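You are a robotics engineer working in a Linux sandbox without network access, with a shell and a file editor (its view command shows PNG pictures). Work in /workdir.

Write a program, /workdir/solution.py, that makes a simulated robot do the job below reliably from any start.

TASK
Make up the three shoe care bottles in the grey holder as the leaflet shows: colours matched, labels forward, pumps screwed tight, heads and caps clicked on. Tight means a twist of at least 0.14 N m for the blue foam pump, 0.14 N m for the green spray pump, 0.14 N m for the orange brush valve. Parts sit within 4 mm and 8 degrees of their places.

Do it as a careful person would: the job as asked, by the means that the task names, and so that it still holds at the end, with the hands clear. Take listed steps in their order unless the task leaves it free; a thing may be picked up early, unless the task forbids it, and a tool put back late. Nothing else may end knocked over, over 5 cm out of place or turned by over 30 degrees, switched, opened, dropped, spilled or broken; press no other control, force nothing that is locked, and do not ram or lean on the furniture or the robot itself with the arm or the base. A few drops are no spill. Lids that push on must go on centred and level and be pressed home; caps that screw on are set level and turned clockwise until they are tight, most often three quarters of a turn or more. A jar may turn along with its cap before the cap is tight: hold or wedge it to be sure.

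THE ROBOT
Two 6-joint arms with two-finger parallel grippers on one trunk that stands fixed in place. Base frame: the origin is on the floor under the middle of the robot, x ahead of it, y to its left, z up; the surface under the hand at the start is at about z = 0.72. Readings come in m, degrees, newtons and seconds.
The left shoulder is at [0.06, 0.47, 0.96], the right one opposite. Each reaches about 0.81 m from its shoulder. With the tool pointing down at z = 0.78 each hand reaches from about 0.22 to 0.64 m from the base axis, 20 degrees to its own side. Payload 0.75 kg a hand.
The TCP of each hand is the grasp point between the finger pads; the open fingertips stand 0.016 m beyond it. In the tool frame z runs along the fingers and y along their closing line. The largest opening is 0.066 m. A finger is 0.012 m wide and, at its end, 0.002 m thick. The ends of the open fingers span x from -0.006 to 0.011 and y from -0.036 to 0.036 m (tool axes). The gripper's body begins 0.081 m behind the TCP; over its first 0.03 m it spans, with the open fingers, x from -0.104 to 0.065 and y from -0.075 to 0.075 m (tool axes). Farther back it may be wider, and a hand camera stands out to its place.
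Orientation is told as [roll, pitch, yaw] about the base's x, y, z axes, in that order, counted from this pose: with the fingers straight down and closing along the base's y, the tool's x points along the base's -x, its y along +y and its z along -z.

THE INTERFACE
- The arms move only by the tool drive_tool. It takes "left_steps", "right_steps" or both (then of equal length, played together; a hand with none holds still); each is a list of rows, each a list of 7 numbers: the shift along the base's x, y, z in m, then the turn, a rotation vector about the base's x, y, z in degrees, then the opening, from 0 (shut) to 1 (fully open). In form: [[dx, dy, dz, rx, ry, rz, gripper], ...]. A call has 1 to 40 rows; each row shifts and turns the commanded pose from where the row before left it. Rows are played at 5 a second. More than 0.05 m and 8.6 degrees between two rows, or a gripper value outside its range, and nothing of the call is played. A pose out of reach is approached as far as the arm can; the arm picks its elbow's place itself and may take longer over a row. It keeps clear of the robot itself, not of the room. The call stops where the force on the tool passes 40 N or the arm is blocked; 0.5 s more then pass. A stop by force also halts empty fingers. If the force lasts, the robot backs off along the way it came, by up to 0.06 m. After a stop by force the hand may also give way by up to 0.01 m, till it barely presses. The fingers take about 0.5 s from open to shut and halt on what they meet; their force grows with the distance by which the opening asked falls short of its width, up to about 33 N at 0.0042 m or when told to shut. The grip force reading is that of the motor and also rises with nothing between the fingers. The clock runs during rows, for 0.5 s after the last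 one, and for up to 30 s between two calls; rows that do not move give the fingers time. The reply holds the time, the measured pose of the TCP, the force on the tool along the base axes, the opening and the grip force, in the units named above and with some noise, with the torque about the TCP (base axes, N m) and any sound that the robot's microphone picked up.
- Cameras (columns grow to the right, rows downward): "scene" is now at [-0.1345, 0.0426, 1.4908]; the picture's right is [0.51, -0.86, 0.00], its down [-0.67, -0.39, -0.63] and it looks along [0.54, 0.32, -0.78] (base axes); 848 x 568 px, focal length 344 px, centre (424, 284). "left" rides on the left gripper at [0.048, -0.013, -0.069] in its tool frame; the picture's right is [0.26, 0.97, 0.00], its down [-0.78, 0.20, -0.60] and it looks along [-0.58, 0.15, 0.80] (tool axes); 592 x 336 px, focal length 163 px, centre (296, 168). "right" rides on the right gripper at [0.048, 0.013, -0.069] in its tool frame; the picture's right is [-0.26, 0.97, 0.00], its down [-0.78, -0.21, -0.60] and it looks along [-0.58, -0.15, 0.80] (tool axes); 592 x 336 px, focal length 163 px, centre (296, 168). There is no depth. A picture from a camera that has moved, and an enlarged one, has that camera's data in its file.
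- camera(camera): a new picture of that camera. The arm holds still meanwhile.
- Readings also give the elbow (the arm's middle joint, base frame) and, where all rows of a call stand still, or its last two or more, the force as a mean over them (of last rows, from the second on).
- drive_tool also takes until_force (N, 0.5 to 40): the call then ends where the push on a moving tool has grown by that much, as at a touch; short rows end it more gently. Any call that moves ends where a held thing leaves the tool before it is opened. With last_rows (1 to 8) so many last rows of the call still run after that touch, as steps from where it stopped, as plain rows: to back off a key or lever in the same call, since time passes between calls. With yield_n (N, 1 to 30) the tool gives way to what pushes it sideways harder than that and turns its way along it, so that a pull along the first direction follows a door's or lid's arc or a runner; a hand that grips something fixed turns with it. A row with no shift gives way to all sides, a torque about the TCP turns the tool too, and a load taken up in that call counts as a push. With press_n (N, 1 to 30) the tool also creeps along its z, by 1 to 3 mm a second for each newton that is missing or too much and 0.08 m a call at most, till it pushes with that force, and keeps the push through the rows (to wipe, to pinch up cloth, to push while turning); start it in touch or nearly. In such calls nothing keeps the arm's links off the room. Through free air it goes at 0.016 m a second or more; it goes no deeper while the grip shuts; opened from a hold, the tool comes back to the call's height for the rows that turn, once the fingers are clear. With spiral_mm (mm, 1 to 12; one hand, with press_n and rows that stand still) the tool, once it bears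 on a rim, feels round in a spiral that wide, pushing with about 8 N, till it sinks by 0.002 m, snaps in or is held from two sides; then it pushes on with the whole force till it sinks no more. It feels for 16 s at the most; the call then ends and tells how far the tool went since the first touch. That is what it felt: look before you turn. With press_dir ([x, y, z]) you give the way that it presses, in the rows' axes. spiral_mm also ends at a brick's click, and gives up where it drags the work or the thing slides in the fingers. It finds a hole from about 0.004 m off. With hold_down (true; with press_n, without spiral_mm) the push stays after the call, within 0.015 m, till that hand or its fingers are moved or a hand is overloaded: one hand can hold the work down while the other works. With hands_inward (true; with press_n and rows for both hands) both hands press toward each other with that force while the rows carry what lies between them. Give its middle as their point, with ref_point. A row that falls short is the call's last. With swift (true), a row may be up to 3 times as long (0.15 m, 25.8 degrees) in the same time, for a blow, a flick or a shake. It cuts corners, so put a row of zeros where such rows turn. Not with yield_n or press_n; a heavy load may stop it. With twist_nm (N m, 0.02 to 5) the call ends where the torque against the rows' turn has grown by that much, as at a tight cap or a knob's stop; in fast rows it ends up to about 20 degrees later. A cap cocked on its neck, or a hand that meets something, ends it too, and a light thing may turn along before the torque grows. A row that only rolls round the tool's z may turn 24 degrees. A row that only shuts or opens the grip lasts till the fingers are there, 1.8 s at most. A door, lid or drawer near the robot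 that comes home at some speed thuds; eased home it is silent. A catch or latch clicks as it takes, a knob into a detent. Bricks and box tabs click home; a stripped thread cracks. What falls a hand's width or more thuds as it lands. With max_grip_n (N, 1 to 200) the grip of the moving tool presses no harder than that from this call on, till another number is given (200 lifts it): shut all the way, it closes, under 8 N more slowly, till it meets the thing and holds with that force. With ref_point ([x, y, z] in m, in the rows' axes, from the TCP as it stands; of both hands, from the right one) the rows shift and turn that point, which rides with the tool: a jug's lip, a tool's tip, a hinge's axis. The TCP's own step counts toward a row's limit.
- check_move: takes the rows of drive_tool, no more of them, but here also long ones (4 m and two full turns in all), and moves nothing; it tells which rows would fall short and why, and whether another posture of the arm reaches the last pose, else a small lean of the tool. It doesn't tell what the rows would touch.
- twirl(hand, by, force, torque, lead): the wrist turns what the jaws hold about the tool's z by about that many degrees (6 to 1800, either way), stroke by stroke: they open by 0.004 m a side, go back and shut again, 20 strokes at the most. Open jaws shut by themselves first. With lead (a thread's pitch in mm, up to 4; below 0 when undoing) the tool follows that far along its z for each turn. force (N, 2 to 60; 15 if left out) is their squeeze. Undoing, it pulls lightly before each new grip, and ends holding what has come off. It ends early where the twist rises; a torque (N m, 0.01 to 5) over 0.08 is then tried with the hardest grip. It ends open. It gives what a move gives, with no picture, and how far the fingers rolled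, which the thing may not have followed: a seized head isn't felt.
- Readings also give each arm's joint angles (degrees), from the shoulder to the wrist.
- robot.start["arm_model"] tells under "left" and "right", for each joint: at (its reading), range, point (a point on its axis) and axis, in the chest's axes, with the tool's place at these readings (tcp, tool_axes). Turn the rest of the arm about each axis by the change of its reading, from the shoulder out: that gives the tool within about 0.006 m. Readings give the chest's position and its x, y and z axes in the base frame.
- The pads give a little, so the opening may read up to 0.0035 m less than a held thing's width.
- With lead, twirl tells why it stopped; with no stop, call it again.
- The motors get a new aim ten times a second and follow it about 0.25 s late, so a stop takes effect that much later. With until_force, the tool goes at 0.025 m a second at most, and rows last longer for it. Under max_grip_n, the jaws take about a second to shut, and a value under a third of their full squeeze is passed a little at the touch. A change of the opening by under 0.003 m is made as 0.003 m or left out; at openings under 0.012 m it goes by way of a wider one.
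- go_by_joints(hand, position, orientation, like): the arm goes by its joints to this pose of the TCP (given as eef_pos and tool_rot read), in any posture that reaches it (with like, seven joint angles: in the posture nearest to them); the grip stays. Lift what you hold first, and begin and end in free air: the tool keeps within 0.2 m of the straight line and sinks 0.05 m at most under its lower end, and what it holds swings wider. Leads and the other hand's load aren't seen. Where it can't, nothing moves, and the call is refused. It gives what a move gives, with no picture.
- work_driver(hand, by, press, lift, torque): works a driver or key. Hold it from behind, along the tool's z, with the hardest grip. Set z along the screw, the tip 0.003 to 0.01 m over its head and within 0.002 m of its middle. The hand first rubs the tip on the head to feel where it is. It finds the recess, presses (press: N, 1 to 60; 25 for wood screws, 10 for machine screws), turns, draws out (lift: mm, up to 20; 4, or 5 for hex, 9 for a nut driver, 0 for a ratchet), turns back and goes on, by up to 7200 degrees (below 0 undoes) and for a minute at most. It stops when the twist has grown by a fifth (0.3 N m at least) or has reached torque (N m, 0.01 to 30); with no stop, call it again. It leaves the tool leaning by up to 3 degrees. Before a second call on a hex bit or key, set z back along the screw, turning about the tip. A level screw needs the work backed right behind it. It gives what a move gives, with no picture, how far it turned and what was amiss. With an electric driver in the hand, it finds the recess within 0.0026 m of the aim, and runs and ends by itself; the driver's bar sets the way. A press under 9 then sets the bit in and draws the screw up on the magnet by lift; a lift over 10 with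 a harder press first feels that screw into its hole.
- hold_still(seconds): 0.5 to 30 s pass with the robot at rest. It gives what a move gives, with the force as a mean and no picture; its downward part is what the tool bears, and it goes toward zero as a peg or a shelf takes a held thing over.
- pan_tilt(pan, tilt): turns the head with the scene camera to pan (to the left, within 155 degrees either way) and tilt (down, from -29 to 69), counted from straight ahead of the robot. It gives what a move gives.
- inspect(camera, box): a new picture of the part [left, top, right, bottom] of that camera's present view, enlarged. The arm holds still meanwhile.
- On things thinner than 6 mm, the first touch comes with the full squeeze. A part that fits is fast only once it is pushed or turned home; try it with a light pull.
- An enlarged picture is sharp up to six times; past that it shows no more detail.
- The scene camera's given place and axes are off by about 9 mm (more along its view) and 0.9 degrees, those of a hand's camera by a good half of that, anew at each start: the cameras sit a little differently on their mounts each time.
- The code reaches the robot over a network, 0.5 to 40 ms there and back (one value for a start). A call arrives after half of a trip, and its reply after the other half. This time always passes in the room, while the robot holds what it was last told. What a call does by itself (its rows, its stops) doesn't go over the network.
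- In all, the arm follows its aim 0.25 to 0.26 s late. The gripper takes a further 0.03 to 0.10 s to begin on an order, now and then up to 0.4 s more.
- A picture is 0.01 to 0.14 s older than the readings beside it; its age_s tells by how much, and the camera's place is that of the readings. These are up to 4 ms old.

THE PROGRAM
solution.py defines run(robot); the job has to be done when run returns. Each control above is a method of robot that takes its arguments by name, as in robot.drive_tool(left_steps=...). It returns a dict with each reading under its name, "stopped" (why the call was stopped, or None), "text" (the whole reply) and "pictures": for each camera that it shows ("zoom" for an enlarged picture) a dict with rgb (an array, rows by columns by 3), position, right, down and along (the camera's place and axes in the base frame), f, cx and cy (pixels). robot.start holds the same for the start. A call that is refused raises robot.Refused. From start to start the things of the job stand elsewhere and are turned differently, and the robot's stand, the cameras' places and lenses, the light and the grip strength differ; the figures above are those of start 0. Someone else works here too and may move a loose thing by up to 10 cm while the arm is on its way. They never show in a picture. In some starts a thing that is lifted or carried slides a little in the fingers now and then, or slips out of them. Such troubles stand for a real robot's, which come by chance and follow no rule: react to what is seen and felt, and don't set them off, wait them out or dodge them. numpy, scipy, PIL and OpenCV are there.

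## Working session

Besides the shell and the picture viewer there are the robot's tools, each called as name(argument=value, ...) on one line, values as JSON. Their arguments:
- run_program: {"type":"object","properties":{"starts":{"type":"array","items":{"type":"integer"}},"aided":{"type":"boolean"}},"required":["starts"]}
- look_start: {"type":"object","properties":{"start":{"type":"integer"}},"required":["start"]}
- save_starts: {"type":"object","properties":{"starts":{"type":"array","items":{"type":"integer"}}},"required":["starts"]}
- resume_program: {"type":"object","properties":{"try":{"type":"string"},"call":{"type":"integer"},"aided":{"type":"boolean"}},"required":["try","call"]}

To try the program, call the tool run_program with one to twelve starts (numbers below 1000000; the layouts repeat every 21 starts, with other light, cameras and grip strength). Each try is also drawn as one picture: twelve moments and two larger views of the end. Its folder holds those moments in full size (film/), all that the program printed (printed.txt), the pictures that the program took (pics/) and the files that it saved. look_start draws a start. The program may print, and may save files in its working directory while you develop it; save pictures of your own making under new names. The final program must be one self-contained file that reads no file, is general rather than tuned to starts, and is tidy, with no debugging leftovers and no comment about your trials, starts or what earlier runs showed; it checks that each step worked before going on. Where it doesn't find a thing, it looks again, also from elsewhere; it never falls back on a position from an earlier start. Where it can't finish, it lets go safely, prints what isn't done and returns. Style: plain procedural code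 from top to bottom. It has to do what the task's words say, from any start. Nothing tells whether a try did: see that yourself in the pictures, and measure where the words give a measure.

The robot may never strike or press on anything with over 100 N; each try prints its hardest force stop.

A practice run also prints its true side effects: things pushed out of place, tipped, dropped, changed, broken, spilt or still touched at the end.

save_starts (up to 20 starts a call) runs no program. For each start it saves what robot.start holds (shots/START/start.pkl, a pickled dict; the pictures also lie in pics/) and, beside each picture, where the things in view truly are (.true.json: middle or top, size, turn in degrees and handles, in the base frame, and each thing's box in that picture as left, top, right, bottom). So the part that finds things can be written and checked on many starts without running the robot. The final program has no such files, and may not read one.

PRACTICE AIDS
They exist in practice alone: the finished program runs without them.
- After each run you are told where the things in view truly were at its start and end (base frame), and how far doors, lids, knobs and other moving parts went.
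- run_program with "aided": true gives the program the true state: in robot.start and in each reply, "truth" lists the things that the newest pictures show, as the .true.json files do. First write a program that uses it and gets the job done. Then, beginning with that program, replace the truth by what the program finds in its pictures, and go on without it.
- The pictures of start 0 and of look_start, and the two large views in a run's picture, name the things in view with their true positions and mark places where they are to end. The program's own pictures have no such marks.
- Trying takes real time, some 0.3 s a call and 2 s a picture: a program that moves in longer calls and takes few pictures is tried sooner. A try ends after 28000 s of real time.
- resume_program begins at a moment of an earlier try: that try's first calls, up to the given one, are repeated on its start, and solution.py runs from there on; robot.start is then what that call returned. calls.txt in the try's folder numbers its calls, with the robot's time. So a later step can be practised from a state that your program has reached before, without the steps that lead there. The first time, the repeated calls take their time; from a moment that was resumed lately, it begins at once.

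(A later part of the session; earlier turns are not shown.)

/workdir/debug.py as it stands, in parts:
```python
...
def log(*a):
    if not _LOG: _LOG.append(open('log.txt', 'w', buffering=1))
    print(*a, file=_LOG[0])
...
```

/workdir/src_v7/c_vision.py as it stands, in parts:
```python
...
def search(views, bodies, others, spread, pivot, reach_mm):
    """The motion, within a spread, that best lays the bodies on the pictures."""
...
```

run_program(starts=[57,58,59,60,61,63,64,65,66,67,68,69])

```text
start 57: the program ran to its end; ended at 1597 s after 906 calls; force stops 0; side effects: none; picture: runs/031_start57/film.png
truly, at the start (base frame, m): blue bottle middle [0.383, 0.268, 0.771], turned -173.0 degrees; green bottle middle [0.337, 0.185, 0.771], turned -148.0 degrees; orange bottle middle [0.462, 0.309, 0.771], turned -30.0 degrees; blue foam pump middle [0.488, 0.008, 0.765], turned 85.0 degrees; blue foam head middle [0.479, -0.083, 0.729], turned -167.0 degrees; pale blue cap middle [0.365, 0.025, 0.74], turned -179.0 degrees; green spray pump middle [0.385, 0.119, 0.737], turned 34.0 degrees; green spray button middle [0.289, 0.1, 0.729], turned 149.0 degrees; pale green cap middle [0.373, -0.064, 0.74], turned -62.0 degrees; orange brush valve middle [0.4, -0.214, 0.737], turned -51.0 degrees; orange brush head middle [0.317, 0.312, 0.731], turned 45.0 degrees; pale orange cap middle [0.533, 0.3, 0.74], turned -29.0 degrees; yellow tray middle [0.405, 0.455, 0.731], turned -90.0 degrees; neutral polish lid middle [0.57, -0.1, 0.74], turned -80.0 degrees; neutral polish tin middle [0.57, -0.1, 0.731], turned -80.0 degrees; dryer door middle [0.53, -0.417, 0.844], turned to 0.0 degrees (shut 0.0, open 110.0)
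truly, at the end (base frame, m): blue bottle middle [0.469, 0.155, 0.777], turned -90.0 degrees; green bottle middle [0.467, 0.08, 0.777], turned -90.0 degrees; orange bottle middle [0.469, 0.004, 0.777], turned -90.0 degrees; blue foam pump middle [0.469, 0.155, 0.803], turned -10.0 degrees; pale blue cap middle [0.469, 0.155, 0.853], turned 179.0 degrees; green spray pump middle [0.467, 0.08, 0.803], turned -177.0 degrees; pale green cap middle [0.467, 0.08, 0.853], turned -12.0 degrees; orange brush valve middle [0.469, 0.004, 0.803], turned -148.0 degrees; pale orange cap middle [0.469, 0.004, 0.853], turned -105.0 degrees; dryer dial middle [0.526, -0.5, 0.988], turned to 0.0 degrees (shut 0.0, open 180.0); dryer start key middle [0.532, -0.588, 0.996], slid to -0.0 (shut 0.0, open 0.004); dryer door middle [0.53, -0.417, 0.844], turned to 0.0 degrees (shut 0.0, open 110.0); yellow tray middle [0.405, 0.455, 0.731], turned -90.0 degrees; sponge middle [0.58, 0.52, 0.736]
truly, parts that move: dryer door turns from 0 (shut) to 110 (open) degrees: 0 at the start, 0 to 0 on the way, 0 at the end; dryer dial turns from 0 (shut) to 180 (open) degrees: 0 at the start, 0 to 0 on the way, 0 at the end; dryer start key slides from 0 (shut) to 4 (open) mm: -0 at the start, -0 to -0 on the way, -0 at the end; top drawer slides from 0 (shut) to 575 (open) mm: 0 at the start, 0 to 0 on the way, 0 at the end; second drawer slides from 0 (shut) to 575 (open) mm: 0 at the start, 0 to 0 on the way, 0 at the end
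All three bottles are made up.

start 58: the program ran to its end; ended at 1683 s after 975 calls; force stops 0; side effects: none; picture: runs/031_start58/film.png
truly, at the start (base frame, m): blue bottle middle [0.338, 0.305, 0.771], turned 91.0 degrees; green bottle middle [0.333, 0.171, 0.771], turned -90.0 degrees; orange bottle middle [0.499, 0.302, 0.771], turned -165.0 degrees; blue foam pump middle [0.542, 0.042, 0.742], turned -102.0 degrees; blue foam head middle [0.284, -0.24, 0.729], turned -38.0 degrees; pale blue cap middle [0.281, 0.055, 0.74], turned 143.0 degrees; green spray pump middle [0.36, 0.1, 0.737], turned -105.0 degrees; green spray button middle [0.345, 0.235, 0.729], turned -8.0 degrees; pale green cap middle [0.388, -0.266, 0.74], turned 26.0 degrees; orange brush valve middle [0.52, -0.189, 0.737], turned 0.0 degrees; orange brush head middle [0.384, -0.066, 0.731], turned -60.0 degrees; pale orange cap middle [0.37, 0.007, 0.74], turned -66.0 degrees; yellow tray middle [0.405, 0.455, 0.731], turned -90.0 degrees; neutral polish lid middle [0.57, -0.1, 0.74], turned -80.0 degrees; neutral polish tin middle [0.57, -0.1, 0.731], turned -80.0 degrees; dryer door middle [0.53, -0.417, 0.844], turned to 0.0 degrees (shut 0.0, open 110.0)
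truly, at the end (base frame, m): blue bottle middle [0.468, 0.156, 0.777], turned -90.0 degrees; green bottle middle [0.467, 0.08, 0.777], turned -90.0 degrees; orange bottle middle [0.468, 0.004, 0.777], turned -90.0 degrees; blue foam pump middle [0.468, 0.156, 0.803], turned 71.0 degrees; pale blue cap middle [0.468, 0.156, 0.853], turned -114.0 degrees; green spray pump middle [0.467, 0.08, 0.803], turned -164.0 degrees; pale green cap middle [0.467, 0.08, 0.853], turned -17.0 degrees; orange brush valve middle [0.468, 0.004, 0.803], turned -51.0 degrees; orange brush head middle [0.468, 0.004, 0.854], turned 15.0 degrees; pale orange cap middle [0.468, 0.004, 0.853], turned -81.0 degrees; dryer dial middle [0.526, -0.5, 0.988], turned to 0.0 degrees (shut 0.0, open 180.0); dryer start key middle [0.532, -0.588, 0.996], slid to -0.0 (shut 0.0, open 0.004); dryer door middle [0.53, -0.417, 0.844], turned to 0.0 degrees (shut 0.0, open 110.0); yellow tray middle [0.405, 0.455, 0.731], turned -90.0 degrees; sponge middle [0.58, 0.52, 0.736]
truly, parts that move: dryer door turns from 0 (shut) to 110 (open) degrees: 0 at the start, 0 to 0 on the way, 0 at the end; dryer dial turns from 0 (shut) to 180 (open) degrees: 0 at the start, 0 to 0 on the way, 0 at the end; dryer start key slides from 0 (shut) to 4 (open) mm: -0 at the start, -0 to -0 on the way, -0 at the end; top drawer slides from 0 (shut) to 575 (open) mm: 0 at the start, 0 to 0 on the way, 0 at the end; second drawer slides from 0 (shut) to 575 (open) mm: 0 at the start, 0 to 0 on the way, 0 at the end
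All three bottles are made up.

start 59: the program ran to its end; ended at 1785 s after 1052 calls; force stops 0; side effects: none; picture: runs/031_start59/film.png
truly, at the start (base frame, m): blue bottle middle [0.302, 0.27, 0.771], turned 90.0 degrees; green bottle middle [0.514, 0.483, 0.771], turned 29.0 degrees; orange bottle middle [0.37, 0.465, 0.771], turned -15.0 degrees; blue foam pump middle [0.33, 0.282, 0.736], turned -168.0 degrees; blue foam head middle [0.365, 0.35, 0.729], turned -32.0 degrees; pale blue cap middle [0.287, 0.34, 0.74], turned -96.0 degrees; green spray pump middle [0.451, 0.012, 0.737], turned 13.0 degrees; green spray button middle [0.381, 0.52, 0.729], turned -151.0 degrees; pale green cap middle [0.322, 0.207, 0.74], turned 162.0 degrees; orange brush valve middle [0.569, 0.253, 0.741], turned 161.0 degrees; orange brush head middle [0.47, -0.049, 0.731], turned -147.0 degrees; pale orange cap middle [0.382, -0.06, 0.74], turned 141.0 degrees; dryer door middle [0.53, -0.217, 0.844], turned to 0.0 degrees (shut 0.0, open 110.0); neutral polish lid middle [0.57, 0.1, 0.74], turned -80.0 degrees; neutral polish tin middle [0.57, 0.1, 0.731], turned -80.0 degrees; dryer dial middle [0.526, -0.3, 0.988], turned to 0.0 degrees (shut 0.0, open 180.0)
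truly, at the end (base frame, m): blue bottle middle [0.468, 0.355, 0.777], turned -90.0 degrees; green bottle middle [0.468, 0.28, 0.777], turned -91.0 degrees; orange bottle middle [0.468, 0.205, 0.777], turned -90.0 degrees; blue foam pump middle [0.468, 0.355, 0.803], turned 57.0 degrees; pale blue cap middle [0.468, 0.355, 0.853], turned -36.0 degrees; green spray pump middle [0.468, 0.28, 0.803], turned -129.0 degrees; pale green cap middle [0.468, 0.28, 0.853], turned 74.0 degrees; orange brush valve middle [0.468, 0.205, 0.803], turned 174.0 degrees; pale orange cap middle [0.468, 0.205, 0.853], turned 110.0 degrees; dryer start key middle [0.532, -0.388, 0.996], slid to -0.0 (shut 0.0, open 0.004); dryer dial middle [0.526, -0.3, 0.988], turned to 0.0 degrees (shut 0.0, open 180.0); yellow tray middle [0.405, 0.655, 0.731], turned -90.0 degrees; dryer door middle [0.53, -0.217, 0.844], turned to 0.0 degrees (shut 0.0, open 110.0)
truly, parts that move: dryer door turns from 0 (shut) to 110 (open) degrees: 0 at the start, 0 to 0 on the way, 0 at the end; dryer dial turns from 0 (shut) to 180 (open) degrees: 0 at the start, 0 to 0 on the way, 0 at the end; dryer start key slides from 0 (shut) to 4 (open) mm: -0 at the start, -0 to -0 on the way, -0 at the end; top drawer slides from 0 (shut) to 575 (open) mm: 0 at the start, 0 to 0 on the way, 0 at the end
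Looking for the blue pump.
Setback: the orange head is not where it was.
Looking for the orange head.
All three bottles are made up.

start 60: the program ran to its end; ended at 2334 s after 1475 calls; force stops 0; side effects: none; picture: runs/031_start60/film.png
truly, at the start (base frame, m): blue bottle middle [0.334, 0.178, 0.771], turned 8.0 degrees; green bottle middle [0.439, 0.276, 0.771], turned -157.0 degrees; orange bottle middle [0.333, 0.245, 0.771], turned -73.0 degrees; blue foam pump middle [0.391, -0.231, 0.737], turned -62.0 degrees; blue foam head middle [0.286, 0.063, 0.729], turned -22.0 degrees; pale blue cap middle [0.366, 0.008, 0.74], turned 157.0 degrees; green spray pump middle [0.531, -0.004, 0.741], turned -8.0 degrees; green spray button middle [0.38, -0.057, 0.729], turned -88.0 degrees; pale green cap middle [0.465, -0.216, 0.74], turned -21.0 degrees; orange brush valve middle [0.399, 0.112, 0.736], turned -14.0 degrees; orange brush head middle [0.391, 0.138, 0.731], turned 69.0 degrees; pale orange cap middle [0.356, 0.079, 0.74], turned 52.0 degrees; neutral polish lid middle [0.57, -0.1, 0.74], turned -80.0 degrees; neutral polish tin middle [0.57, -0.1, 0.731], turned -80.0 degrees; dryer door middle [0.53, -0.417, 0.844], turned to 0.0 degrees (shut 0.0, open 110.0); black polish lid middle [0.66, -0.13, 0.74], turned -110.0 degrees
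truly, at the end (base frame, m): blue bottle middle [0.469, 0.154, 0.777], turned -90.0 degrees; green bottle middle [0.468, 0.081, 0.777], turned -91.0 degrees; orange bottle middle [0.468, 0.004, 0.777], turned -90.0 degrees; blue foam pump middle [0.469, 0.154, 0.803], turned -159.0 degrees; pale blue cap middle [0.469, 0.154, 0.853], turned 171.0 degrees; green spray pump middle [0.468, 0.081, 0.803], turned -165.0 degrees; pale green cap middle [0.468, 0.081, 0.853], turned -41.0 degrees; orange brush valve middle [0.468, 0.004, 0.803], turned 61.0 degrees; pale orange cap middle [0.468, 0.004, 0.853], turned 171.0 degrees; dryer dial middle [0.526, -0.5, 0.988], turned to 0.0 degrees (shut 0.0, open 180.0); dryer start key middle [0.532, -0.588, 0.996], slid to -0.0 (shut 0.0, open 0.004); dryer door middle [0.53, -0.417, 0.844], turned to 0.0 degrees (shut 0.0, open 110.0); yellow tray middle [0.405, 0.455, 0.731], turned -90.0 degrees; sponge middle [0.58, 0.52, 0.736]
truly, parts that move: dryer door turns from 0 (shut) to 110 (open) degrees: 0 at the start, 0 to 0 on the way, 0 at the end; dryer dial turns from 0 (shut) to 180 (open) degrees: 0 at the start, 0 to 0 on the way, 0 at the end; dryer start key slides from 0 (shut) to 4 (open) mm: -0 at the start, -0 to -0 on the way, -0 at the end; top drawer slides from 0 (shut) to 575 (open) mm: 0 at the start, 0 to 0 on the way, 0 at the end
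Setback: the blue bottle would not go home.
Setback: the blue head would not go home.
All three bottles are made up.

start 61: the program ran to its end; ended at 1679 s after 977 calls; force stops 0; side effects: none; picture: runs/031_start61/film.png
truly, at the start (base frame, m): blue bottle middle [0.336, 0.157, 0.771], turned -179.0 degrees; green bottle middle [0.343, 0.079, 0.771], turned -82.0 degrees; orange bottle middle [0.319, -0.081, 0.771], turned -23.0 degrees; blue foam pump middle [0.376, -0.363, 0.737], turned 125.0 degrees; blue foam head middle [0.38, -0.056, 0.729], turned 166.0 degrees; pale blue cap middle [0.502, -0.321, 0.74], turned -134.0 degrees; green spray pump middle [0.4, -0.125, 0.737], turned 104.0 degrees; green spray button middle [0.524, 0.152, 0.729], turned 91.0 degrees; pale green cap middle [0.437, -0.331, 0.74], turned 78.0 degrees; orange brush valve middle [0.476, -0.185, 0.737], turned 88.0 degrees; orange brush head middle [0.47, 0.202, 0.731], turned -49.0 degrees; pale orange cap middle [0.365, -0.002, 0.74], turned 174.0 degrees; dryer door middle [0.53, -0.517, 0.844], turned to 0.0 degrees (shut 0.0, open 110.0); dryer dial middle [0.526, -0.6, 0.988], turned to 0.0 degrees (shut 0.0, open 180.0); neutral polish lid middle [0.57, -0.2, 0.74], turned -80.0 degrees; neutral polish tin middle [0.57, -0.2, 0.731], turned -80.0 degrees
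truly, at the end (base frame, m): blue bottle middle [0.467, 0.054, 0.777], turned -90.0 degrees; green bottle middle [0.467, -0.02, 0.777], turned -90.0 degrees; orange bottle middle [0.467, -0.095, 0.777], turned -90.0 degrees; blue foam pump middle [0.467, 0.054, 0.803], turned -151.0 degrees; pale blue cap middle [0.467, 0.054, 0.853], turned -28.0 degrees; green spray pump middle [0.467, -0.02, 0.803], turned -175.0 degrees; pale green cap middle [0.467, -0.02, 0.853], turned -164.0 degrees; orange brush valve middle [0.467, -0.095, 0.803], turned 134.0 degrees; orange brush head middle [0.467, -0.095, 0.854], turned -129.0 degrees; pale orange cap middle [0.467, -0.095, 0.853], turned 157.0 degrees; dryer dial middle [0.526, -0.6, 0.988], turned to 0.0 degrees (shut 0.0, open 180.0); dryer door middle [0.53, -0.517, 0.844], turned to 0.0 degrees (shut 0.0, open 110.0); yellow tray middle [0.405, 0.355, 0.731], turned -90.0 degrees; sponge middle [0.58, 0.42, 0.736]; care set leaflet middle [0.724, -0.524, 1.163], turned -111.0 degrees
truly, parts that move: dryer door turns from 0 (shut) to 110 (open) degrees: 0 at the start, 0 to 0 on the way, 0 at the end; dryer dial turns from 0 (shut) to 180 (open) degrees: 0 at the start, 0 to 0 on the way, 0 at the end; dryer start key slides from 0 (shut) to 4 (open) mm: -0 at the start, -0 to -0 on the way, -0 at the end; top drawer slides from 0 (shut) to 575 (open) mm: 0 at the start, 0 to 0 on the way, 0 at the end
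Setback: the blue head is not where it was.
Looking for the blue head.
All three bottles are made up.

start 63: the program ran to its end; ended at 1820 s after 1107 calls; force stops 0; side effects: none; picture: runs/031_start63/film.png
truly, at the start (base frame, m): blue bottle middle [0.395, 0.286, 0.771], turned -48.0 degrees; green bottle middle [0.41, 0.47, 0.771], turned 89.0 degrees; orange bottle middle [0.316, 0.395, 0.771], turned 174.0 degrees; blue foam pump middle [0.45, 0.334, 0.776], turned 164.0 degrees; blue foam head middle [0.511, 0.002, 0.729], turned 158.0 degrees; pale blue cap middle [0.412, -0.103, 0.74], turned -171.0 degrees; green spray pump middle [0.412, -0.007, 0.737], turned -43.0 degrees; green spray button middle [0.304, 0.278, 0.729], turned 141.0 degrees; pale green cap middle [0.338, 0.188, 0.74], turned 95.0 degrees; orange brush valve middle [0.398, 0.182, 0.737], turned 57.0 degrees; orange brush head middle [0.349, 0.102, 0.731], turned -7.0 degrees; pale orange cap middle [0.437, 0.123, 0.74], turned -10.0 degrees; dryer door middle [0.53, -0.217, 0.844], turned to 0.0 degrees (shut 0.0, open 110.0); neutral polish lid middle [0.57, 0.1, 0.74], turned -80.0 degrees; neutral polish tin middle [0.57, 0.1, 0.731], turned -80.0 degrees; dryer dial middle [0.526, -0.3, 0.988], turned to 0.0 degrees (shut 0.0, open 180.0)
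truly, at the end (base frame, m): blue bottle middle [0.468, 0.354, 0.777], turned -90.0 degrees; green bottle middle [0.468, 0.279, 0.777], turned -90.0 degrees; orange bottle middle [0.469, 0.204, 0.777], turned -90.0 degrees; blue foam pump middle [0.468, 0.354, 0.803], turned -108.0 degrees; pale blue cap middle [0.468, 0.354, 0.853], turned -64.0 degrees; green spray pump middle [0.468, 0.279, 0.803], turned -131.0 degrees; pale green cap middle [0.468, 0.279, 0.853], turned -172.0 degrees; orange brush valve middle [0.469, 0.204, 0.803], turned -149.0 degrees; pale orange cap middle [0.469, 0.204, 0.853], turned 79.0 degrees; dryer start key middle [0.532, -0.388, 0.996], slid to -0.0 (shut 0.0, open 0.004); dryer dial middle [0.526, -0.3, 0.988], turned to 0.0 degrees (shut 0.0, open 180.0); yellow tray middle [0.405, 0.655, 0.731], turned -90.0 degrees; dryer door middle [0.53, -0.217, 0.844], turned to 0.0 degrees (shut 0.0, open 110.0)
truly, parts that move: dryer door turns from 0 (shut) to 110 (open) degrees: 0 at the start, 0 to 0 on the way, 0 at the end; dryer dial turns from 0 (shut) to 180 (open) degrees: 0 at the start, 0 to 0 on the way, 0 at the end; dryer start key slides from 0 (shut) to 4 (open) mm: -0 at the start, -0 to -0 on the way, -0 at the end; top drawer slides from 0 (shut) to 575 (open) mm: 0 at the start, 0 to 0 on the way, 0 at the end
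Setback: the orange head does not sit right.
All three bottles are made up.

start 64: the program ran to its end; ended at 1761 s after 990 calls; force stops 0; side effects: none; picture: runs/031_start64/film.png
truly, at the start (base frame, m): blue bottle middle [0.312, -0.006, 0.771], turned 137.0 degrees; green bottle middle [0.328, 0.149, 0.771], turned 166.0 degrees; orange bottle middle [0.42, 0.154, 0.771], turned 18.0 degrees; blue foam pump middle [0.343, -0.189, 0.737], turned 162.0 degrees; blue foam head middle [0.393, -0.103, 0.729], turned 95.0 degrees; pale blue cap middle [0.315, -0.11, 0.74], turned -72.0 degrees; green spray pump middle [0.526, 0.023, 0.737], turned 167.0 degrees; green spray button middle [0.387, -0.047, 0.729], turned 37.0 degrees; pale green cap middle [0.444, -0.17, 0.74], turned 66.0 degrees; orange brush valve middle [0.558, -0.06, 0.74], turned -24.0 degrees; orange brush head middle [0.447, -0.329, 0.731], turned -60.0 degrees; pale orange cap middle [0.319, -0.369, 0.74], turned 140.0 degrees; neutral polish lid middle [0.57, -0.2, 0.74], turned -80.0 degrees; neutral polish tin middle [0.57, -0.2, 0.731], turned -80.0 degrees; dryer door middle [0.53, -0.517, 0.844], turned to 0.0 degrees (shut 0.0, open 110.0); black polish lid middle [0.66, -0.23, 0.74], turned -110.0 degrees
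truly, at the end (base frame, m): blue bottle middle [0.467, 0.055, 0.777], turned -90.0 degrees; green bottle middle [0.468, -0.021, 0.777], turned -90.0 degrees; orange bottle middle [0.469, -0.095, 0.777], turned -90.0 degrees; blue foam pump middle [0.467, 0.055, 0.803], turned -120.0 degrees; pale blue cap middle [0.467, 0.055, 0.853], turned -104.0 degrees; green spray pump middle [0.468, -0.021, 0.803], turned -177.0 degrees; pale green cap middle [0.468, -0.021, 0.853], turned 22.0 degrees; orange brush valve middle [0.469, -0.095, 0.803], turned 163.0 degrees; orange brush head middle [0.469, -0.095, 0.854], turned -22.0 degrees; pale orange cap middle [0.469, -0.095, 0.853], turned -70.0 degrees; dryer dial middle [0.526, -0.6, 0.988], turned to 0.0 degrees (shut 0.0, open 180.0); dryer door middle [0.53, -0.517, 0.844], turned to 0.0 degrees (shut 0.0, open 110.0); dryer start key middle [0.532, -0.688, 0.996], slid to -0.0 (shut 0.0, open 0.004); yellow tray middle [0.405, 0.355, 0.731], turned -90.0 degrees; sponge middle [0.58, 0.42, 0.736]; care set leaflet middle [0.72, -0.538, 1.163], turned -107.0 degrees
truly, parts that move: dryer door turns from 0 (shut) to 110 (open) degrees: 0 at the start, 0 to 0 on the way, 0 at the end; dryer dial turns from 0 (shut) to 180 (open) degrees: 0 at the start, 0 to 0 on the way, 0 at the end; dryer start key slides from 0 (shut) to 4 (open) mm: -0 at the start, -0 to -0 on the way, -0 at the end; top drawer slides from 0 (shut) to 575 (open) mm: 0 at the start, 0 to 0 on the way, 0 at the end; second drawer slides from 0 (shut) to 575 (open) mm: 0 at the start, 0 to 0 on the way, 0 at the end
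Setback: there is less room round the green pump than it seemed.
All three bottles are made up.

start 65: the program ran to its end; ended at 1824 s after 1021 calls; force stops 0; side effects: none; picture: runs/031_start65/film.png
truly, at the start (base frame, m): blue bottle middle [0.371, 0.339, 0.771], turned 120.0 degrees; green bottle middle [0.356, 0.223, 0.771], turned 26.0 degrees; orange bottle middle [0.387, 0.117, 0.771], turned -85.0 degrees; blue foam pump middle [0.483, 0.145, 0.757], turned 145.0 degrees; blue foam head middle [0.348, 0.04, 0.729], turned -60.0 degrees; pale blue cap middle [0.302, -0.196, 0.74], turned 20.0 degrees; green spray pump middle [0.412, -0.157, 0.737], turned -45.0 degrees; green spray button middle [0.495, -0.174, 0.729], turned -126.0 degrees; pale green cap middle [0.279, 0.233, 0.74], turned -115.0 degrees; orange brush valve middle [0.411, 0.224, 0.736], turned -25.0 degrees; orange brush head middle [0.297, 0.031, 0.731], turned -147.0 degrees; pale orange cap middle [0.325, 0.092, 0.74], turned -12.0 degrees; yellow tray middle [0.405, 0.505, 0.731], turned -90.0 degrees; spare plastic tub middle [0.66, 0.39, 0.751], turned -87.0 degrees; sponge middle [0.58, 0.57, 0.736]; neutral polish lid middle [0.57, -0.05, 0.74], turned -80.0 degrees
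truly, at the end (base frame, m): blue bottle middle [0.468, 0.204, 0.777], turned -90.0 degrees; green bottle middle [0.468, 0.13, 0.777], turned -89.0 degrees; orange bottle middle [0.467, 0.055, 0.777], turned -90.0 degrees; blue foam pump middle [0.468, 0.204, 0.803], turned 143.0 degrees; pale blue cap middle [0.468, 0.204, 0.853], turned 36.0 degrees; green spray pump middle [0.468, 0.13, 0.803], turned -116.0 degrees; pale green cap middle [0.468, 0.13, 0.853], turned 133.0 degrees; orange brush valve middle [0.467, 0.055, 0.803], turned 37.0 degrees; pale orange cap middle [0.467, 0.055, 0.853], turned 63.0 degrees; dryer start key middle [0.532, -0.538, 0.996], slid to -0.0 (shut 0.0, open 0.004); dryer dial middle [0.526, -0.45, 0.988], turned to 0.0 degrees (shut 0.0, open 180.0); yellow tray middle [0.405, 0.505, 0.731], turned -90.0 degrees; dryer door middle [0.53, -0.367, 0.844], turned to 0.0 degrees (shut 0.0, open 110.0); sponge middle [0.58, 0.57, 0.736]
truly, parts that move: dryer dial turns from 0 (shut) to 180 (open) degrees: 0 at the start, 0 to 0 on the way, 0 at the end; dryer start key slides from 0 (shut) to 4 (open) mm: -0 at the start, -0 to -0 on the way, -0 at the end; dryer door turns from 0 (shut) to 110 (open) degrees: 0 at the start, 0 to 0 on the way, 0 at the end; top drawer slides from 0 (shut) to 575 (open) mm: 0 at the start, 0 to 0 on the way, 0 at the end; second drawer slides from 0 (shut) to 575 (open) mm: 0 at the start, 0 to 0 on the way, 0 at the end
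Setback: the orange bottle slipped out of the fingers.
Looking for the orange bottle.
Setback: the green head is not where it was.
Looking for the green head.
Setback: the green cap is not where it was.
Looking for the green cap.
All three bottles are made up.

start 66: the program ran to its end; ended at 1590 s after 928 calls; force stops 0; side effects: none; picture: runs/031_start66/film.png
truly, at the start (base frame, m): blue bottle middle [0.329, 0.093, 0.771], turned -70.0 degrees; green bottle middle [0.489, 0.201, 0.771], turned -158.0 degrees; orange bottle middle [0.392, 0.176, 0.771], turned -50.0 degrees; blue foam pump middle [0.371, -0.154, 0.737], turned 84.0 degrees; blue foam head middle [0.338, -0.049, 0.729], turned 111.0 degrees; pale blue cap middle [0.459, 0.084, 0.74], turned 28.0 degrees; green spray pump middle [0.431, -0.09, 0.737], turned -30.0 degrees; green spray button middle [0.329, -0.313, 0.729], turned -88.0 degrees; pale green cap middle [0.442, -0.153, 0.74], turned -62.0 degrees; orange brush valve middle [0.535, -0.162, 0.737], turned 161.0 degrees; orange brush head middle [0.39, 0.07, 0.731], turned 157.0 degrees; pale orange cap middle [0.392, -0.009, 0.74], turned 8.0 degrees; dryer door middle [0.58, -0.517, 0.844], turned to 0.0 degrees (shut 0.0, open 110.0); dryer dial middle [0.576, -0.6, 0.988], turned to 0.0 degrees (shut 0.0, open 180.0); neutral polish lid middle [0.62, -0.2, 0.74], turned -80.0 degrees; neutral polish tin middle [0.62, -0.2, 0.731], turned -80.0 degrees
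truly, at the end (base frame, m): blue bottle middle [0.517, 0.054, 0.777], turned -90.0 degrees; green bottle middle [0.517, -0.021, 0.777], turned -90.0 degrees; orange bottle middle [0.517, -0.096, 0.777], turned -90.0 degrees; blue foam pump middle [0.517, 0.054, 0.803], turned -169.0 degrees; pale blue cap middle [0.517, 0.054, 0.853], turned -14.0 degrees; green spray pump middle [0.517, -0.021, 0.803], turned -145.0 degrees; pale green cap middle [0.517, -0.021, 0.853], turned 11.0 degrees; orange brush valve middle [0.517, -0.096, 0.803], turned 128.0 degrees; orange brush head middle [0.517, -0.096, 0.854], turned 91.0 degrees; pale orange cap middle [0.517, -0.096, 0.853], turned -7.0 degrees; dryer dial middle [0.576, -0.6, 0.988], turned to 0.0 degrees (shut 0.0, open 180.0); dryer door middle [0.58, -0.517, 0.844], turned to 0.0 degrees (shut 0.0, open 110.0); dryer start key middle [0.582, -0.688, 0.996], slid to -0.0 (shut 0.0, open 0.004); yellow tray middle [0.455, 0.355, 0.731], turned -90.0 degrees
truly, parts that move: dryer door turns from 0 (shut) to 110 (open) degrees: 0 at the start, 0 to 0 on the way, 0 at the end; dryer dial turns from 0 (shut) to 180 (open) degrees: 0 at the start, 0 to 0 on the way, 0 at the end; dryer start key slides from 0 (shut) to 4 (open) mm: -0 at the start, -0 to -0 on the way, -0 at the end; top drawer slides from 0 (shut) to 575 (open) mm: 0 at the start, 0 to 0 on the way, 0 at the end
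All three bottles are made up.

start 67: the program ran to its end; ended at 1816 s after 1052 calls; force stops 0; side effects: none; picture: runs/031_start67/film.png
truly, at the start (base frame, m): blue bottle middle [0.448, 0.22, 0.771], turned 143.0 degrees; green bottle middle [0.555, 0.22, 0.771], turned -1.0 degrees; orange bottle middle [0.361, 0.241, 0.771], turned 84.0 degrees; blue foam pump middle [0.585, -0.237, 0.737], turned 176.0 degrees; blue foam head middle [0.38, -0.276, 0.729], turned -176.0 degrees; pale blue cap middle [0.358, 0.078, 0.74], turned -42.0 degrees; green spray pump middle [0.343, -0.111, 0.736], turned 107.0 degrees; green spray button middle [0.411, -0.014, 0.729], turned -59.0 degrees; pale green cap middle [0.406, -0.323, 0.74], turned 82.0 degrees; orange brush valve middle [0.521, -0.131, 0.737], turned 27.0 degrees; orange brush head middle [0.409, 0.149, 0.731], turned -69.0 degrees; pale orange cap middle [0.338, 0.005, 0.74], turned -131.0 degrees; neutral polish lid middle [0.62, -0.15, 0.74], turned -80.0 degrees; neutral polish tin middle [0.62, -0.15, 0.731], turned -80.0 degrees; dryer door middle [0.58, -0.467, 0.844], turned to 0.0 degrees (shut 0.0, open 110.0); yellow tray middle [0.455, 0.405, 0.731], turned -90.0 degrees
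truly, at the end (base frame, m): blue bottle middle [0.518, 0.104, 0.777], turned -89.0 degrees; green bottle middle [0.517, 0.029, 0.777], turned -90.0 degrees; orange bottle middle [0.518, -0.044, 0.777], turned -90.0 degrees; blue foam pump middle [0.518, 0.104, 0.803], turned 164.0 degrees; pale blue cap middle [0.518, 0.104, 0.853], turned -74.0 degrees; green spray pump middle [0.517, 0.029, 0.803], turned 107.0 degrees; pale green cap middle [0.517, 0.029, 0.853], turned 22.0 degrees; orange brush valve middle [0.518, -0.044, 0.803], turned -122.0 degrees; pale orange cap middle [0.518, -0.044, 0.853], turned 169.0 degrees; dryer dial middle [0.576, -0.55, 0.988], turned to 0.0 degrees (shut 0.0, open 180.0); dryer start key middle [0.582, -0.638, 0.996], slid to -0.0 (shut 0.0, open 0.004); dryer door middle [0.58, -0.467, 0.844], turned to 0.0 degrees (shut 0.0, open 110.0); yellow tray middle [0.455, 0.405, 0.731], turned -90.0 degrees
truly, parts that move: dryer door turns from 0 (shut) to 110 (open) degrees: 0 at the start, 0 to 0 on the way, 0 at the end; dryer start key slides from 0 (shut) to 4 (open) mm: -0 at the start, -0 to -0 on the way, -0 at the end; dryer dial turns from 0 (shut) to 180 (open) degrees: 0 at the start, 0 to 0 on the way, 0 at the end; top drawer slides from 0 (shut) to 575 (open) mm: 0 at the start, 0 to 0 on the way, 0 at the end; second drawer slides from 0 (shut) to 575 (open) mm: 0 at the start, 0 to 0 on the way, 0 at the end
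Setback: the orange bottle slipped out of the fingers.
Looking for the orange bottle.
Setback: the blue cap would not go home.
All three bottles are made up.

start 68: the program ran to its end; ended at 1733 s after 992 calls; force stops 0; side effects: none; picture: runs/031_start68/film.png
truly, at the start (base frame, m): blue bottle middle [0.519, 0.31, 0.771], turned 132.0 degrees; green bottle middle [0.406, 0.243, 0.771], turned -1.0 degrees; orange bottle middle [0.391, 0.123, 0.771], turned 131.0 degrees; blue foam pump middle [0.616, 0.084, 0.741], turned 64.0 degrees; blue foam head middle [0.321, 0.115, 0.729], turned 162.0 degrees; pale blue cap middle [0.324, 0.261, 0.74], turned -85.0 degrees; green spray pump middle [0.355, 0.006, 0.737], turned -115.0 degrees; green spray button middle [0.427, 0.021, 0.729], turned -84.0 degrees; pale green cap middle [0.35, -0.08, 0.74], turned 58.0 degrees; orange brush valve middle [0.359, -0.104, 0.736], turned 93.0 degrees; orange brush head middle [0.516, 0.244, 0.731], turned 124.0 degrees; pale orange cap middle [0.532, -0.088, 0.74], turned 168.0 degrees; yellow tray middle [0.455, 0.455, 0.731], turned -90.0 degrees; sponge middle [0.63, 0.52, 0.736]; spare plastic tub middle [0.71, 0.34, 0.751], turned -87.0 degrees
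truly, at the end (base frame, m): blue bottle middle [0.518, 0.156, 0.777], turned -90.0 degrees; green bottle middle [0.518, 0.08, 0.777], turned -90.0 degrees; orange bottle middle [0.517, 0.004, 0.777], turned -90.0 degrees; blue foam pump middle [0.518, 0.156, 0.803], turned 97.0 degrees; pale blue cap middle [0.518, 0.156, 0.853], turned 23.0 degrees; green spray pump middle [0.518, 0.08, 0.803], turned -179.0 degrees; pale green cap middle [0.518, 0.08, 0.853], turned -129.0 degrees; orange brush valve middle [0.517, 0.004, 0.803], turned 169.0 degrees; orange brush head middle [0.517, 0.004, 0.854], turned 152.0 degrees; pale orange cap middle [0.517, 0.004, 0.853], turned -158.0 degrees; dryer dial middle [0.576, -0.5, 0.988], turned to 0.0 degrees (shut 0.0, open 180.0); dryer start key middle [0.582, -0.588, 0.996], slid to -0.0 (shut 0.0, open 0.004); yellow tray middle [0.455, 0.455, 0.731], turned -90.0 degrees; dryer door middle [0.58, -0.417, 0.844], turned to 0.0 degrees (shut 0.0, open 110.0)
truly, parts that move: dryer dial turns from 0 (shut) to 180 (open) degrees: 0 at the start, 0 to 0 on the way, 0 at the end; dryer start key slides from 0 (shut) to 4 (open) mm: -0 at the start, -0 to -0 on the way, -0 at the end; dryer door turns from 0 (shut) to 110 (open) degrees: 0 at the start, 0 to 0 on the way, 0 at the end; top drawer slides from 0 (shut) to 575 (open) mm: 0 at the start, 0 to 0 on the way, 0 at the end
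All three bottles are made up.

start 69: the program ran to its end; ended at 1906 s after 1050 calls; force stops 0; side effects: none; picture: runs/031_start69/film.png
truly, at the start (base frame, m): blue bottle middle [0.524, 0.24, 0.771], turned 107.0 degrees; green bottle middle [0.411, 0.032, 0.771], turned 135.0 degrees; orange bottle middle [0.415, 0.186, 0.771], turned -112.0 degrees; blue foam pump middle [0.415, -0.151, 0.737], turned -18.0 degrees; blue foam head middle [0.572, -0.256, 0.729], turned 30.0 degrees; pale blue cap middle [0.426, -0.044, 0.74], turned 28.0 degrees; green spray pump middle [0.573, -0.06, 0.737], turned -176.0 degrees; green spray button middle [0.51, -0.129, 0.729], turned -82.0 degrees; pale green cap middle [0.509, -0.273, 0.74], turned 48.0 degrees; orange brush valve middle [0.602, 0.068, 0.74], turned -6.0 degrees; orange brush head middle [0.449, -0.296, 0.731], turned 139.0 degrees; pale orange cap middle [0.357, -0.04, 0.74], turned -96.0 degrees; yellow tray middle [0.455, 0.405, 0.731], turned -90.0 degrees; neutral polish lid middle [0.62, -0.15, 0.74], turned -80.0 degrees; neutral polish tin middle [0.62, -0.15, 0.731], turned -80.0 degrees
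truly, at the end (base frame, m): blue bottle middle [0.518, 0.105, 0.777], turned -90.0 degrees; green bottle middle [0.519, 0.029, 0.777], turned -90.0 degrees; orange bottle middle [0.518, -0.045, 0.777], turned -90.0 degrees; blue foam pump middle [0.518, 0.105, 0.803], turned -150.0 degrees; pale blue cap middle [0.518, 0.105, 0.853], turned 71.0 degrees; green spray pump middle [0.519, 0.029, 0.803], turned -103.0 degrees; pale green cap middle [0.519, 0.029, 0.853], turned 76.0 degrees; orange brush valve middle [0.518, -0.045, 0.803], turned -156.0 degrees; orange brush head middle [0.518, -0.045, 0.854], turned 86.0 degrees; pale orange cap middle [0.518, -0.045, 0.853], turned -153.0 degrees; dryer dial middle [0.576, -0.55, 0.988], turned to 0.0 degrees (shut 0.0, open 180.0); dryer start key middle [0.582, -0.638, 0.996], slid to -0.0 (shut 0.0, open 0.004); dryer door middle [0.58, -0.467, 0.844], turned to 0.0 degrees (shut 0.0, open 110.0); yellow tray middle [0.455, 0.405, 0.731], turned -90.0 degrees
truly, parts that move: dryer dial turns from 0 (shut) to 180 (open) degrees: 0 at the start, 0 to 0 on the way, 0 at the end; dryer start key slides from 0 (shut) to 4 (open) mm: -0 at the start, -0 to -0 on the way, -0 at the end; dryer door turns from 0 (shut) to 110 (open) degrees: 0 at the start, 0 to 0 on the way, 0 at the end; top drawer slides from 0 (shut) to 575 (open) mm: 0 at the start, 0 to 0 on the way, 0 at the end; second drawer slides from 0 (shut) to 575 (open) mm: 0 at the start, 0 to 0 on the way, 0 at the end
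Looking for the green pump.
Setback: the orange bottle slipped out of the fingers.
Looking for the orange bottle.
Setback: the green pump slipped out of the fingers.
Looking for the green pump.
All three bottles are made up.
```

```bash
cd /workdir; cat > t62.py <<'EOF'
import re,glob,sys
for f in sorted(glob.glob(f'runs/{sys.argv[1]}_start*/log.txt')):
    L=open(f).read().splitlines(); out=[]; cur=None; presses=[]
    for l in L:
        if l.startswith('PLAN'): cur=l.split()[1][0]+l.split()[2][0].upper()
        if l.startswith('press '): presses.append(l.split()[1:])
        if l.startswith('wring'): w=l[6:]
        if l.startswith('stroke'): st=l.split()
        if l.startswith('screwed'): out.append(f'P{w}{float(st[2]):.0f}/{l.split()[2]}')
        if l.startswith('SEATED') and ('head' in l or 'cap' in l):
            t=l.split(); sn=next((p for p in presses if p[3]=='True'),None)
            out.append(f"{t[1][0]}{t[2][0].upper()}:{sn[0] if sn else 'NOSNAP'}/{t[6]}"); presses=[]
    heard=[re.search(r'heard: (.*)',l).group(1) for l in L if 'heard:' in l]
    import collections
    print(f[9:-8],*out,dict(collections.Counter(', '.join(heard).split(', '))), sum('CRASH' in l for l in L))
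EOF
python3 t62.py 031
```

```text
start57 P[0.41 0.49]732/-0.8 P[0.27 0.27]724/-0.1 P[0.45 0.41]732/0.0 bH:8/0.4 gH:8/0.5 oH:12/1.3 bC:8/0.1 gC:8/0.1 oC:4/0.0 {'snap': 6} 0
start58 P[0.29 0.35]732/-0.7 P[0.4 0.51]736/-0.6 P[0.29 0.31]724/-0.0 bH:10/0.7 gH:8/0.3 oH:14/1.4 bC:10/-0.4 gC:6/0.0 oC:6/-0.4 {'snap': 6} 0
start59 P[0.4 0.3]736/-0.8 P[0.33 0.35]732/-0.7 P[0.42 0.57]732/-0.3 bH:8/0.4 gH:10/0.6 oH:12/0.2 bC:8/-0.1 gC:8/0.2 oC:8/-0.0 {'snap': 6} 0
start60 P[0.36 0.41]732/-0.8 P[0.34 0.31]728/-0.6 P[0.33 0.29]724/0.1 gH:10/0.4 oH:14/0.6 bH:8/1.0 bC:4/0.1 gC:6/0.1 oC:8/0.5 {'snap': 6} 0
start61 P[0.38 0.48]736/-0.1 P[0.33 0.5]728/-0.5 P[0.41 0.38]732/-0.2 gH:10/0.2 oH:12/1.6 bH:8/0.6 bC:6/-0.2 gC:6/-0.1 oC:6/-0.5 {'snap': 6} 0
start63 P[0.19 0.29 0.36]736/-0.8 P[0.22 0.3 0.29]736/-0.6 P[0.37 0.37]732/-0.7 bH:14/0.3 gH:8/0.4 oH:NOSNAP/8.1 oH:12/0.5 bC:4/-0.3 gC:8/-0.0 oC:10/0.1 {'snap': 6} 0
start64 P[0.38 0.49]736/-0.4 P[0.46 0.56]736/-0.2 P[0.28 0.5]728/-0.4 bH:10/0.7 gH:8/0.4 oH:10/0.3 bC:8/-0.0 gC:8/0.3 oC:8/-0.2 {'snap': 6} 0
start65 P[0.49 0.37]732/-0.8 P[0.46 0.4]732/-0.5 P[0.51 0.43]732/-0.2 bH:8/0.3 oH:12/1.4 gH:8/0.3 bC:8/-0.3 oC:10/0.1 gC:8/-0.2 {'snap': 6} 0
start66 P[0.48 0.42]736/0.1 P[0.26 0.29]728/-0.7 P[0.44 0.35]776/-0.3 bH:8/0.1 gH:8/0.5 oH:12/0.4 bC:6/-0.5 gC:8/-0.0 oC:8/-0.6 {'snap': 6} 0
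start67 P[0.28 0.29]728/-0.0 P[0.27 0.28]724/-0.1 P[0.32 0.38]728/-0.4 bH:8/0.6 gH:8/0.4 oH:12/-0.0 gC:8/0.0 oC:8/-0.2 bC:8/0.0 {'snap': 6} 0
start68 P[0.3 0.36]732/-0.7 P[0.25 0.26]724/-0.3 P[0.29 0.28]724/0.1 bH:8/0.4 gH:8/0.6 oH:14/0.1 bC:4/-0.1 gC:6/-0.2 oC:8/-0.1 {'snap': 6} 0
start69 P[0.28 0.29]724/-0.1 P[0.29 0.26]728/-0.6 P[0.28 0.42]724/-0.0 bH:8/0.5 gH:10/0.4 oH:14/0.5 bC:4/-0.3 gC:4/0.2 oC:6/-0.1 {'snap': 6} 0
```

View /workdir/runs/031_start63/film.png

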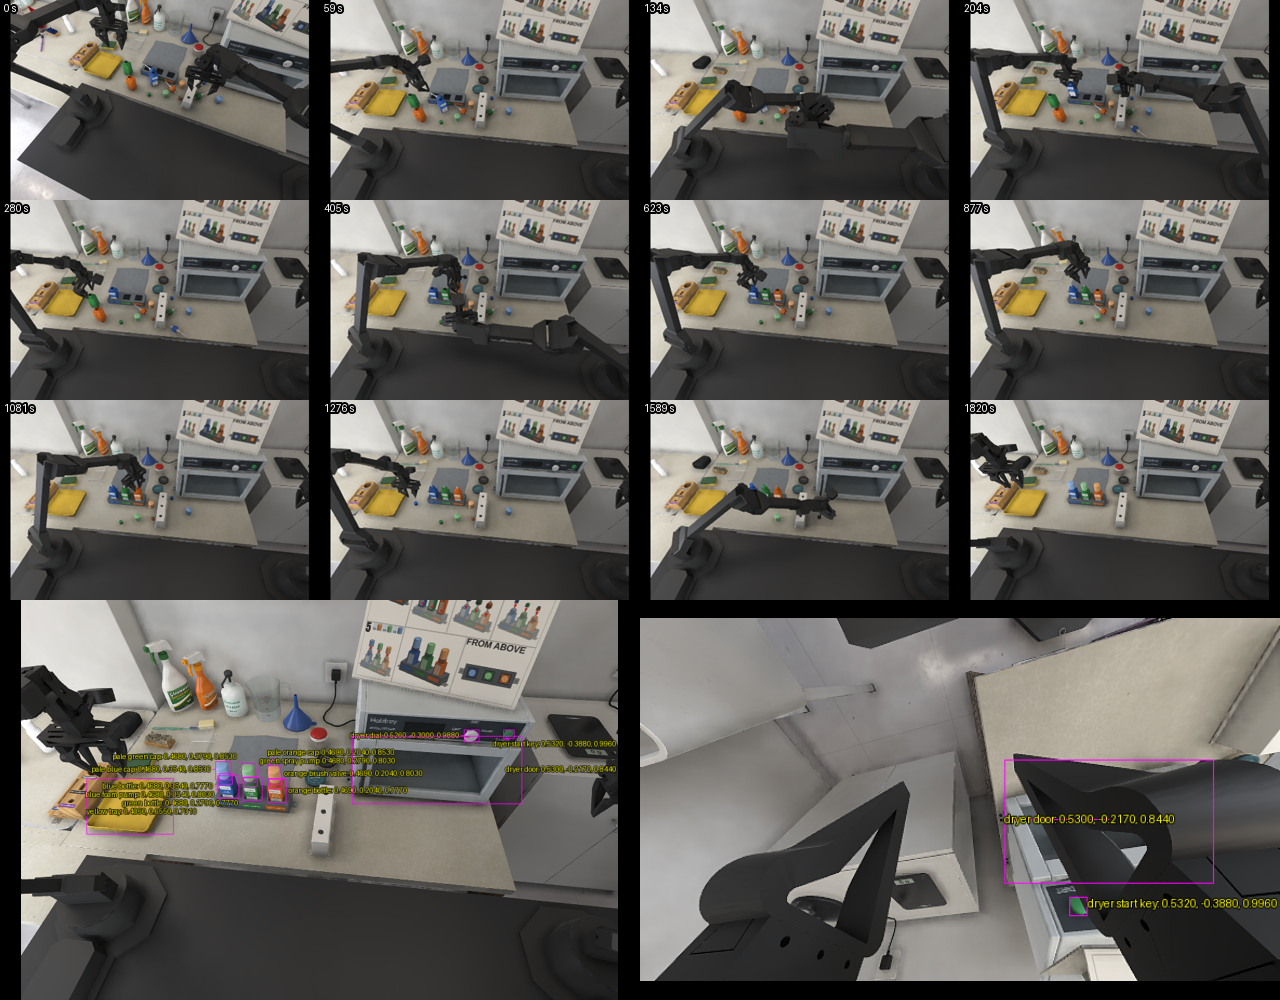

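```bash
cd /workdir; f() { awk -v pat="$2" '{a[NR]=$0} $0~pat{for(i=NR;i>0&&a[i]!~/^PLAN/;i--); for(j=i;j<=NR+0;j++) print a[j]; exit}' runs/031_start$1/log.txt | grep -E "^(PLAN|line up|lowered|TROUBLE|in hand|press|SEATED|  refit)|stopped" | cut -c1-150; }; f 60 "blue bottle would not"; f 60 "blue head would not"; f 67 "blue cap would not"; f 63 "does not sit"; for s in 65 67 69; do grep -B1 "slipped" runs/031_start$s/log.txt | cut -c1-150; done
```

```text
PLAN blue bottle left cost 0.1 final  w 42.0 lean 0 0 t 147.0
in hand [-1.6 -0.1 -0.1 0.1 -0.5 0] 0.9473684210526315 133.0
line up 1.61 36.5 0.18 True
line up 2.09 38.0 0.34 True
line up 1.77 36.6 0.48 True
line up 0.94 37.7 0.86 True
lowered 26 1.82 31.2 0.07 True
line up 1.48 37.8 0.38 True
line up 1.68 36.0 0.4 True
line up 2.06 36.3 0.3 True
line up 1.94 37.1 0.22 True
line up 1.84 37.7 0.78 True
line up 2.79 35.3 0.84 True
line up 1.61 37.2 0.14 True
line up 1.78 36.6 0.13 True
line up 1.55 37.2 0.33 True
line up 1.69 35.6 0.38 True
line up 1.8 35.9 0.33 True
line up 1.86 36.0 0.3 True
line up 1.86 36.0 0.48 True
line up 1.83 37.5 0.37 True
line up 1.79 37.6 0.4 True
line up 2.25 35.4 0.84 True
line up 1.3 36.1 1.49 True
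line up 3.19 36.4 1.61 True
line up 1.3 36.8 0.4 True
line up 1.57 37.5 0.28 True
line up 1.77 37.2 0.91 True
line up 1.61 37.4 0.88 True
line up 1.91 36.1 0.74 True
line up 2.78 37.1 1.17 True
line up 2.8 36.5 0.23 True
line up 1.61 37.0 0.49 True
line up 2.5 36.0 0.24 True
line up 1.49 35.6 0.47 True
line up 1.55 36.4 1.03 True
line up 1.83 37.6 1.0 True
TROUBLE the blue bottle would not go home 
PLAN blue head left cost 0.5 final  w 20.6 lean 0 0 t 1560.5
in hand [-0.6 -0.3 1.2 -0.1 -0.3 0.2] 0.9850746268656716 67.0
line up 1.38 14.8 0.35 True
line up 1.22 14.8 0.28 True
line up 1.63 15.0 0.16 True
line up 1.94 14.6 0.67 True
line up 1.83 15.6 0.81 True
line up 0.83 16.8 1.11 True
lowered 3 4.07 12.5 0.83 True
line up 2.07 14.5 0.39 True
line up 2.08 14.6 0.4 True
line up 1.86 15.0 0.58 True
line up 2.2 14.3 1.32 True
line up 2.08 14.8 1.59 True
line up 2.08 14.0 2.23 True
line up 1.31 14.1 0.34 True
line up 1.48 14.2 0.46 True
line up 2.04 14.4 0.45 True
line up 2.15 15.4 0.6 True
line up 2.09 15.8 0.78 True
line up 2.09 13.9 1.51 True
line up 1.57 15.5 0.29 True
line up 1.76 15.8 0.47 True
line up 1.29 14.9 1.03 True
line up 1.71 15.6 1.02 True
line up 1.17 14.5 1.58 True
line up 1.43 15.5 1.63 True
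line up 1.64 14.0 0.41 True
line up 1.82 15.3 0.41 True
line up 1.69 15.7 0.6 True
line up 1.58 13.9 1.22 True
line up 1.73 14.9 1.72 True
line up 2.19 15.5 1.9 True
line up 1.87 14.7 0.16 True
line up 1.17 14.7 0.36 True
line up 1.2 14.8 0.41 True
line up 2.1 15.2 0.54 True
line up 1.94 14.3 0.98 True
line up 1.56 15.3 1.23 True
TROUBLE the blue head would not go home 
PLAN blue cap left cost 0.3 final  w 34.4 lean 20 20 t 1513.1
in hand [-0.6 1.4 -0.7 -0.6 -1 0.2] 0.7619047619047619 84.0
  refit blue cap -75 0.20 [0 0 0 0 0 0] 77 0.82 [5.8 -7.4 -0.7 -14.9 -12.8 -0.1]
TROUBLE the blue cap would not go home 
PLAN orange head left cost 0.8 final  w 20.6 lean 10 10 t 1431.0
in hand [0.4 -0.5 1.2 0 -0 0] 1.0 24.0
line up 0.5 15.1 0.45 True
lowered 3 3.58 9.4 0.93 True
press 4 1.69 8.7 False
press 6 1.6 7.8 False
press 8 1.9 7.4 False
press 10 1.7 7.3 False
press 12 1.68 7.2 False
press 14 2.02 7.0 False
press 16 1.91 6.9 False
press 18 2.02 6.6 False
SEATED orange head True 0.85 1.03 8.1 0.43
TROUBLE the orange head does not sit right 
  #205  374.8 l 22 [465.3 51.7 845.1] w0.0 g 13.3 F [0.2 0.5 0.5] T [-0.01 -0.03 0.02]  stopped in row 18 (left hand): the held thing left the tool; t
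TROUBLE the orange bottle slipped out of the fingers 
  #184  329.0 l 36 [455 139.6 834.5] w23.4 g 33.0 F [-1.9 1.9 -0.1] T [-0.02 0.03 0.02]  stopped in row 17 (left hand): the held thing left the tool; 
TROUBLE the orange bottle slipped out of the fingers 
  #248  479.2 r 18 [473.8 -13.6 845.9] w0.0 g 23.6 F [1 0.8 1.1] T [-0.03 0 0.03]  stopped in row 7 (right hand): the held thing left the tool; the co
TROUBLE the orange bottle slipped out of the fingers 
--
  #455  873.9 r 44 [405.2 -346.5 805.6] w0.0 g 26.0 F [-0.5 -1.7 -0.8] T [0.04 0.05 -0.02]  stopped in row 7 (right hand): the held thing left the too
TROUBLE the green pump slipped out of the fingers 
```

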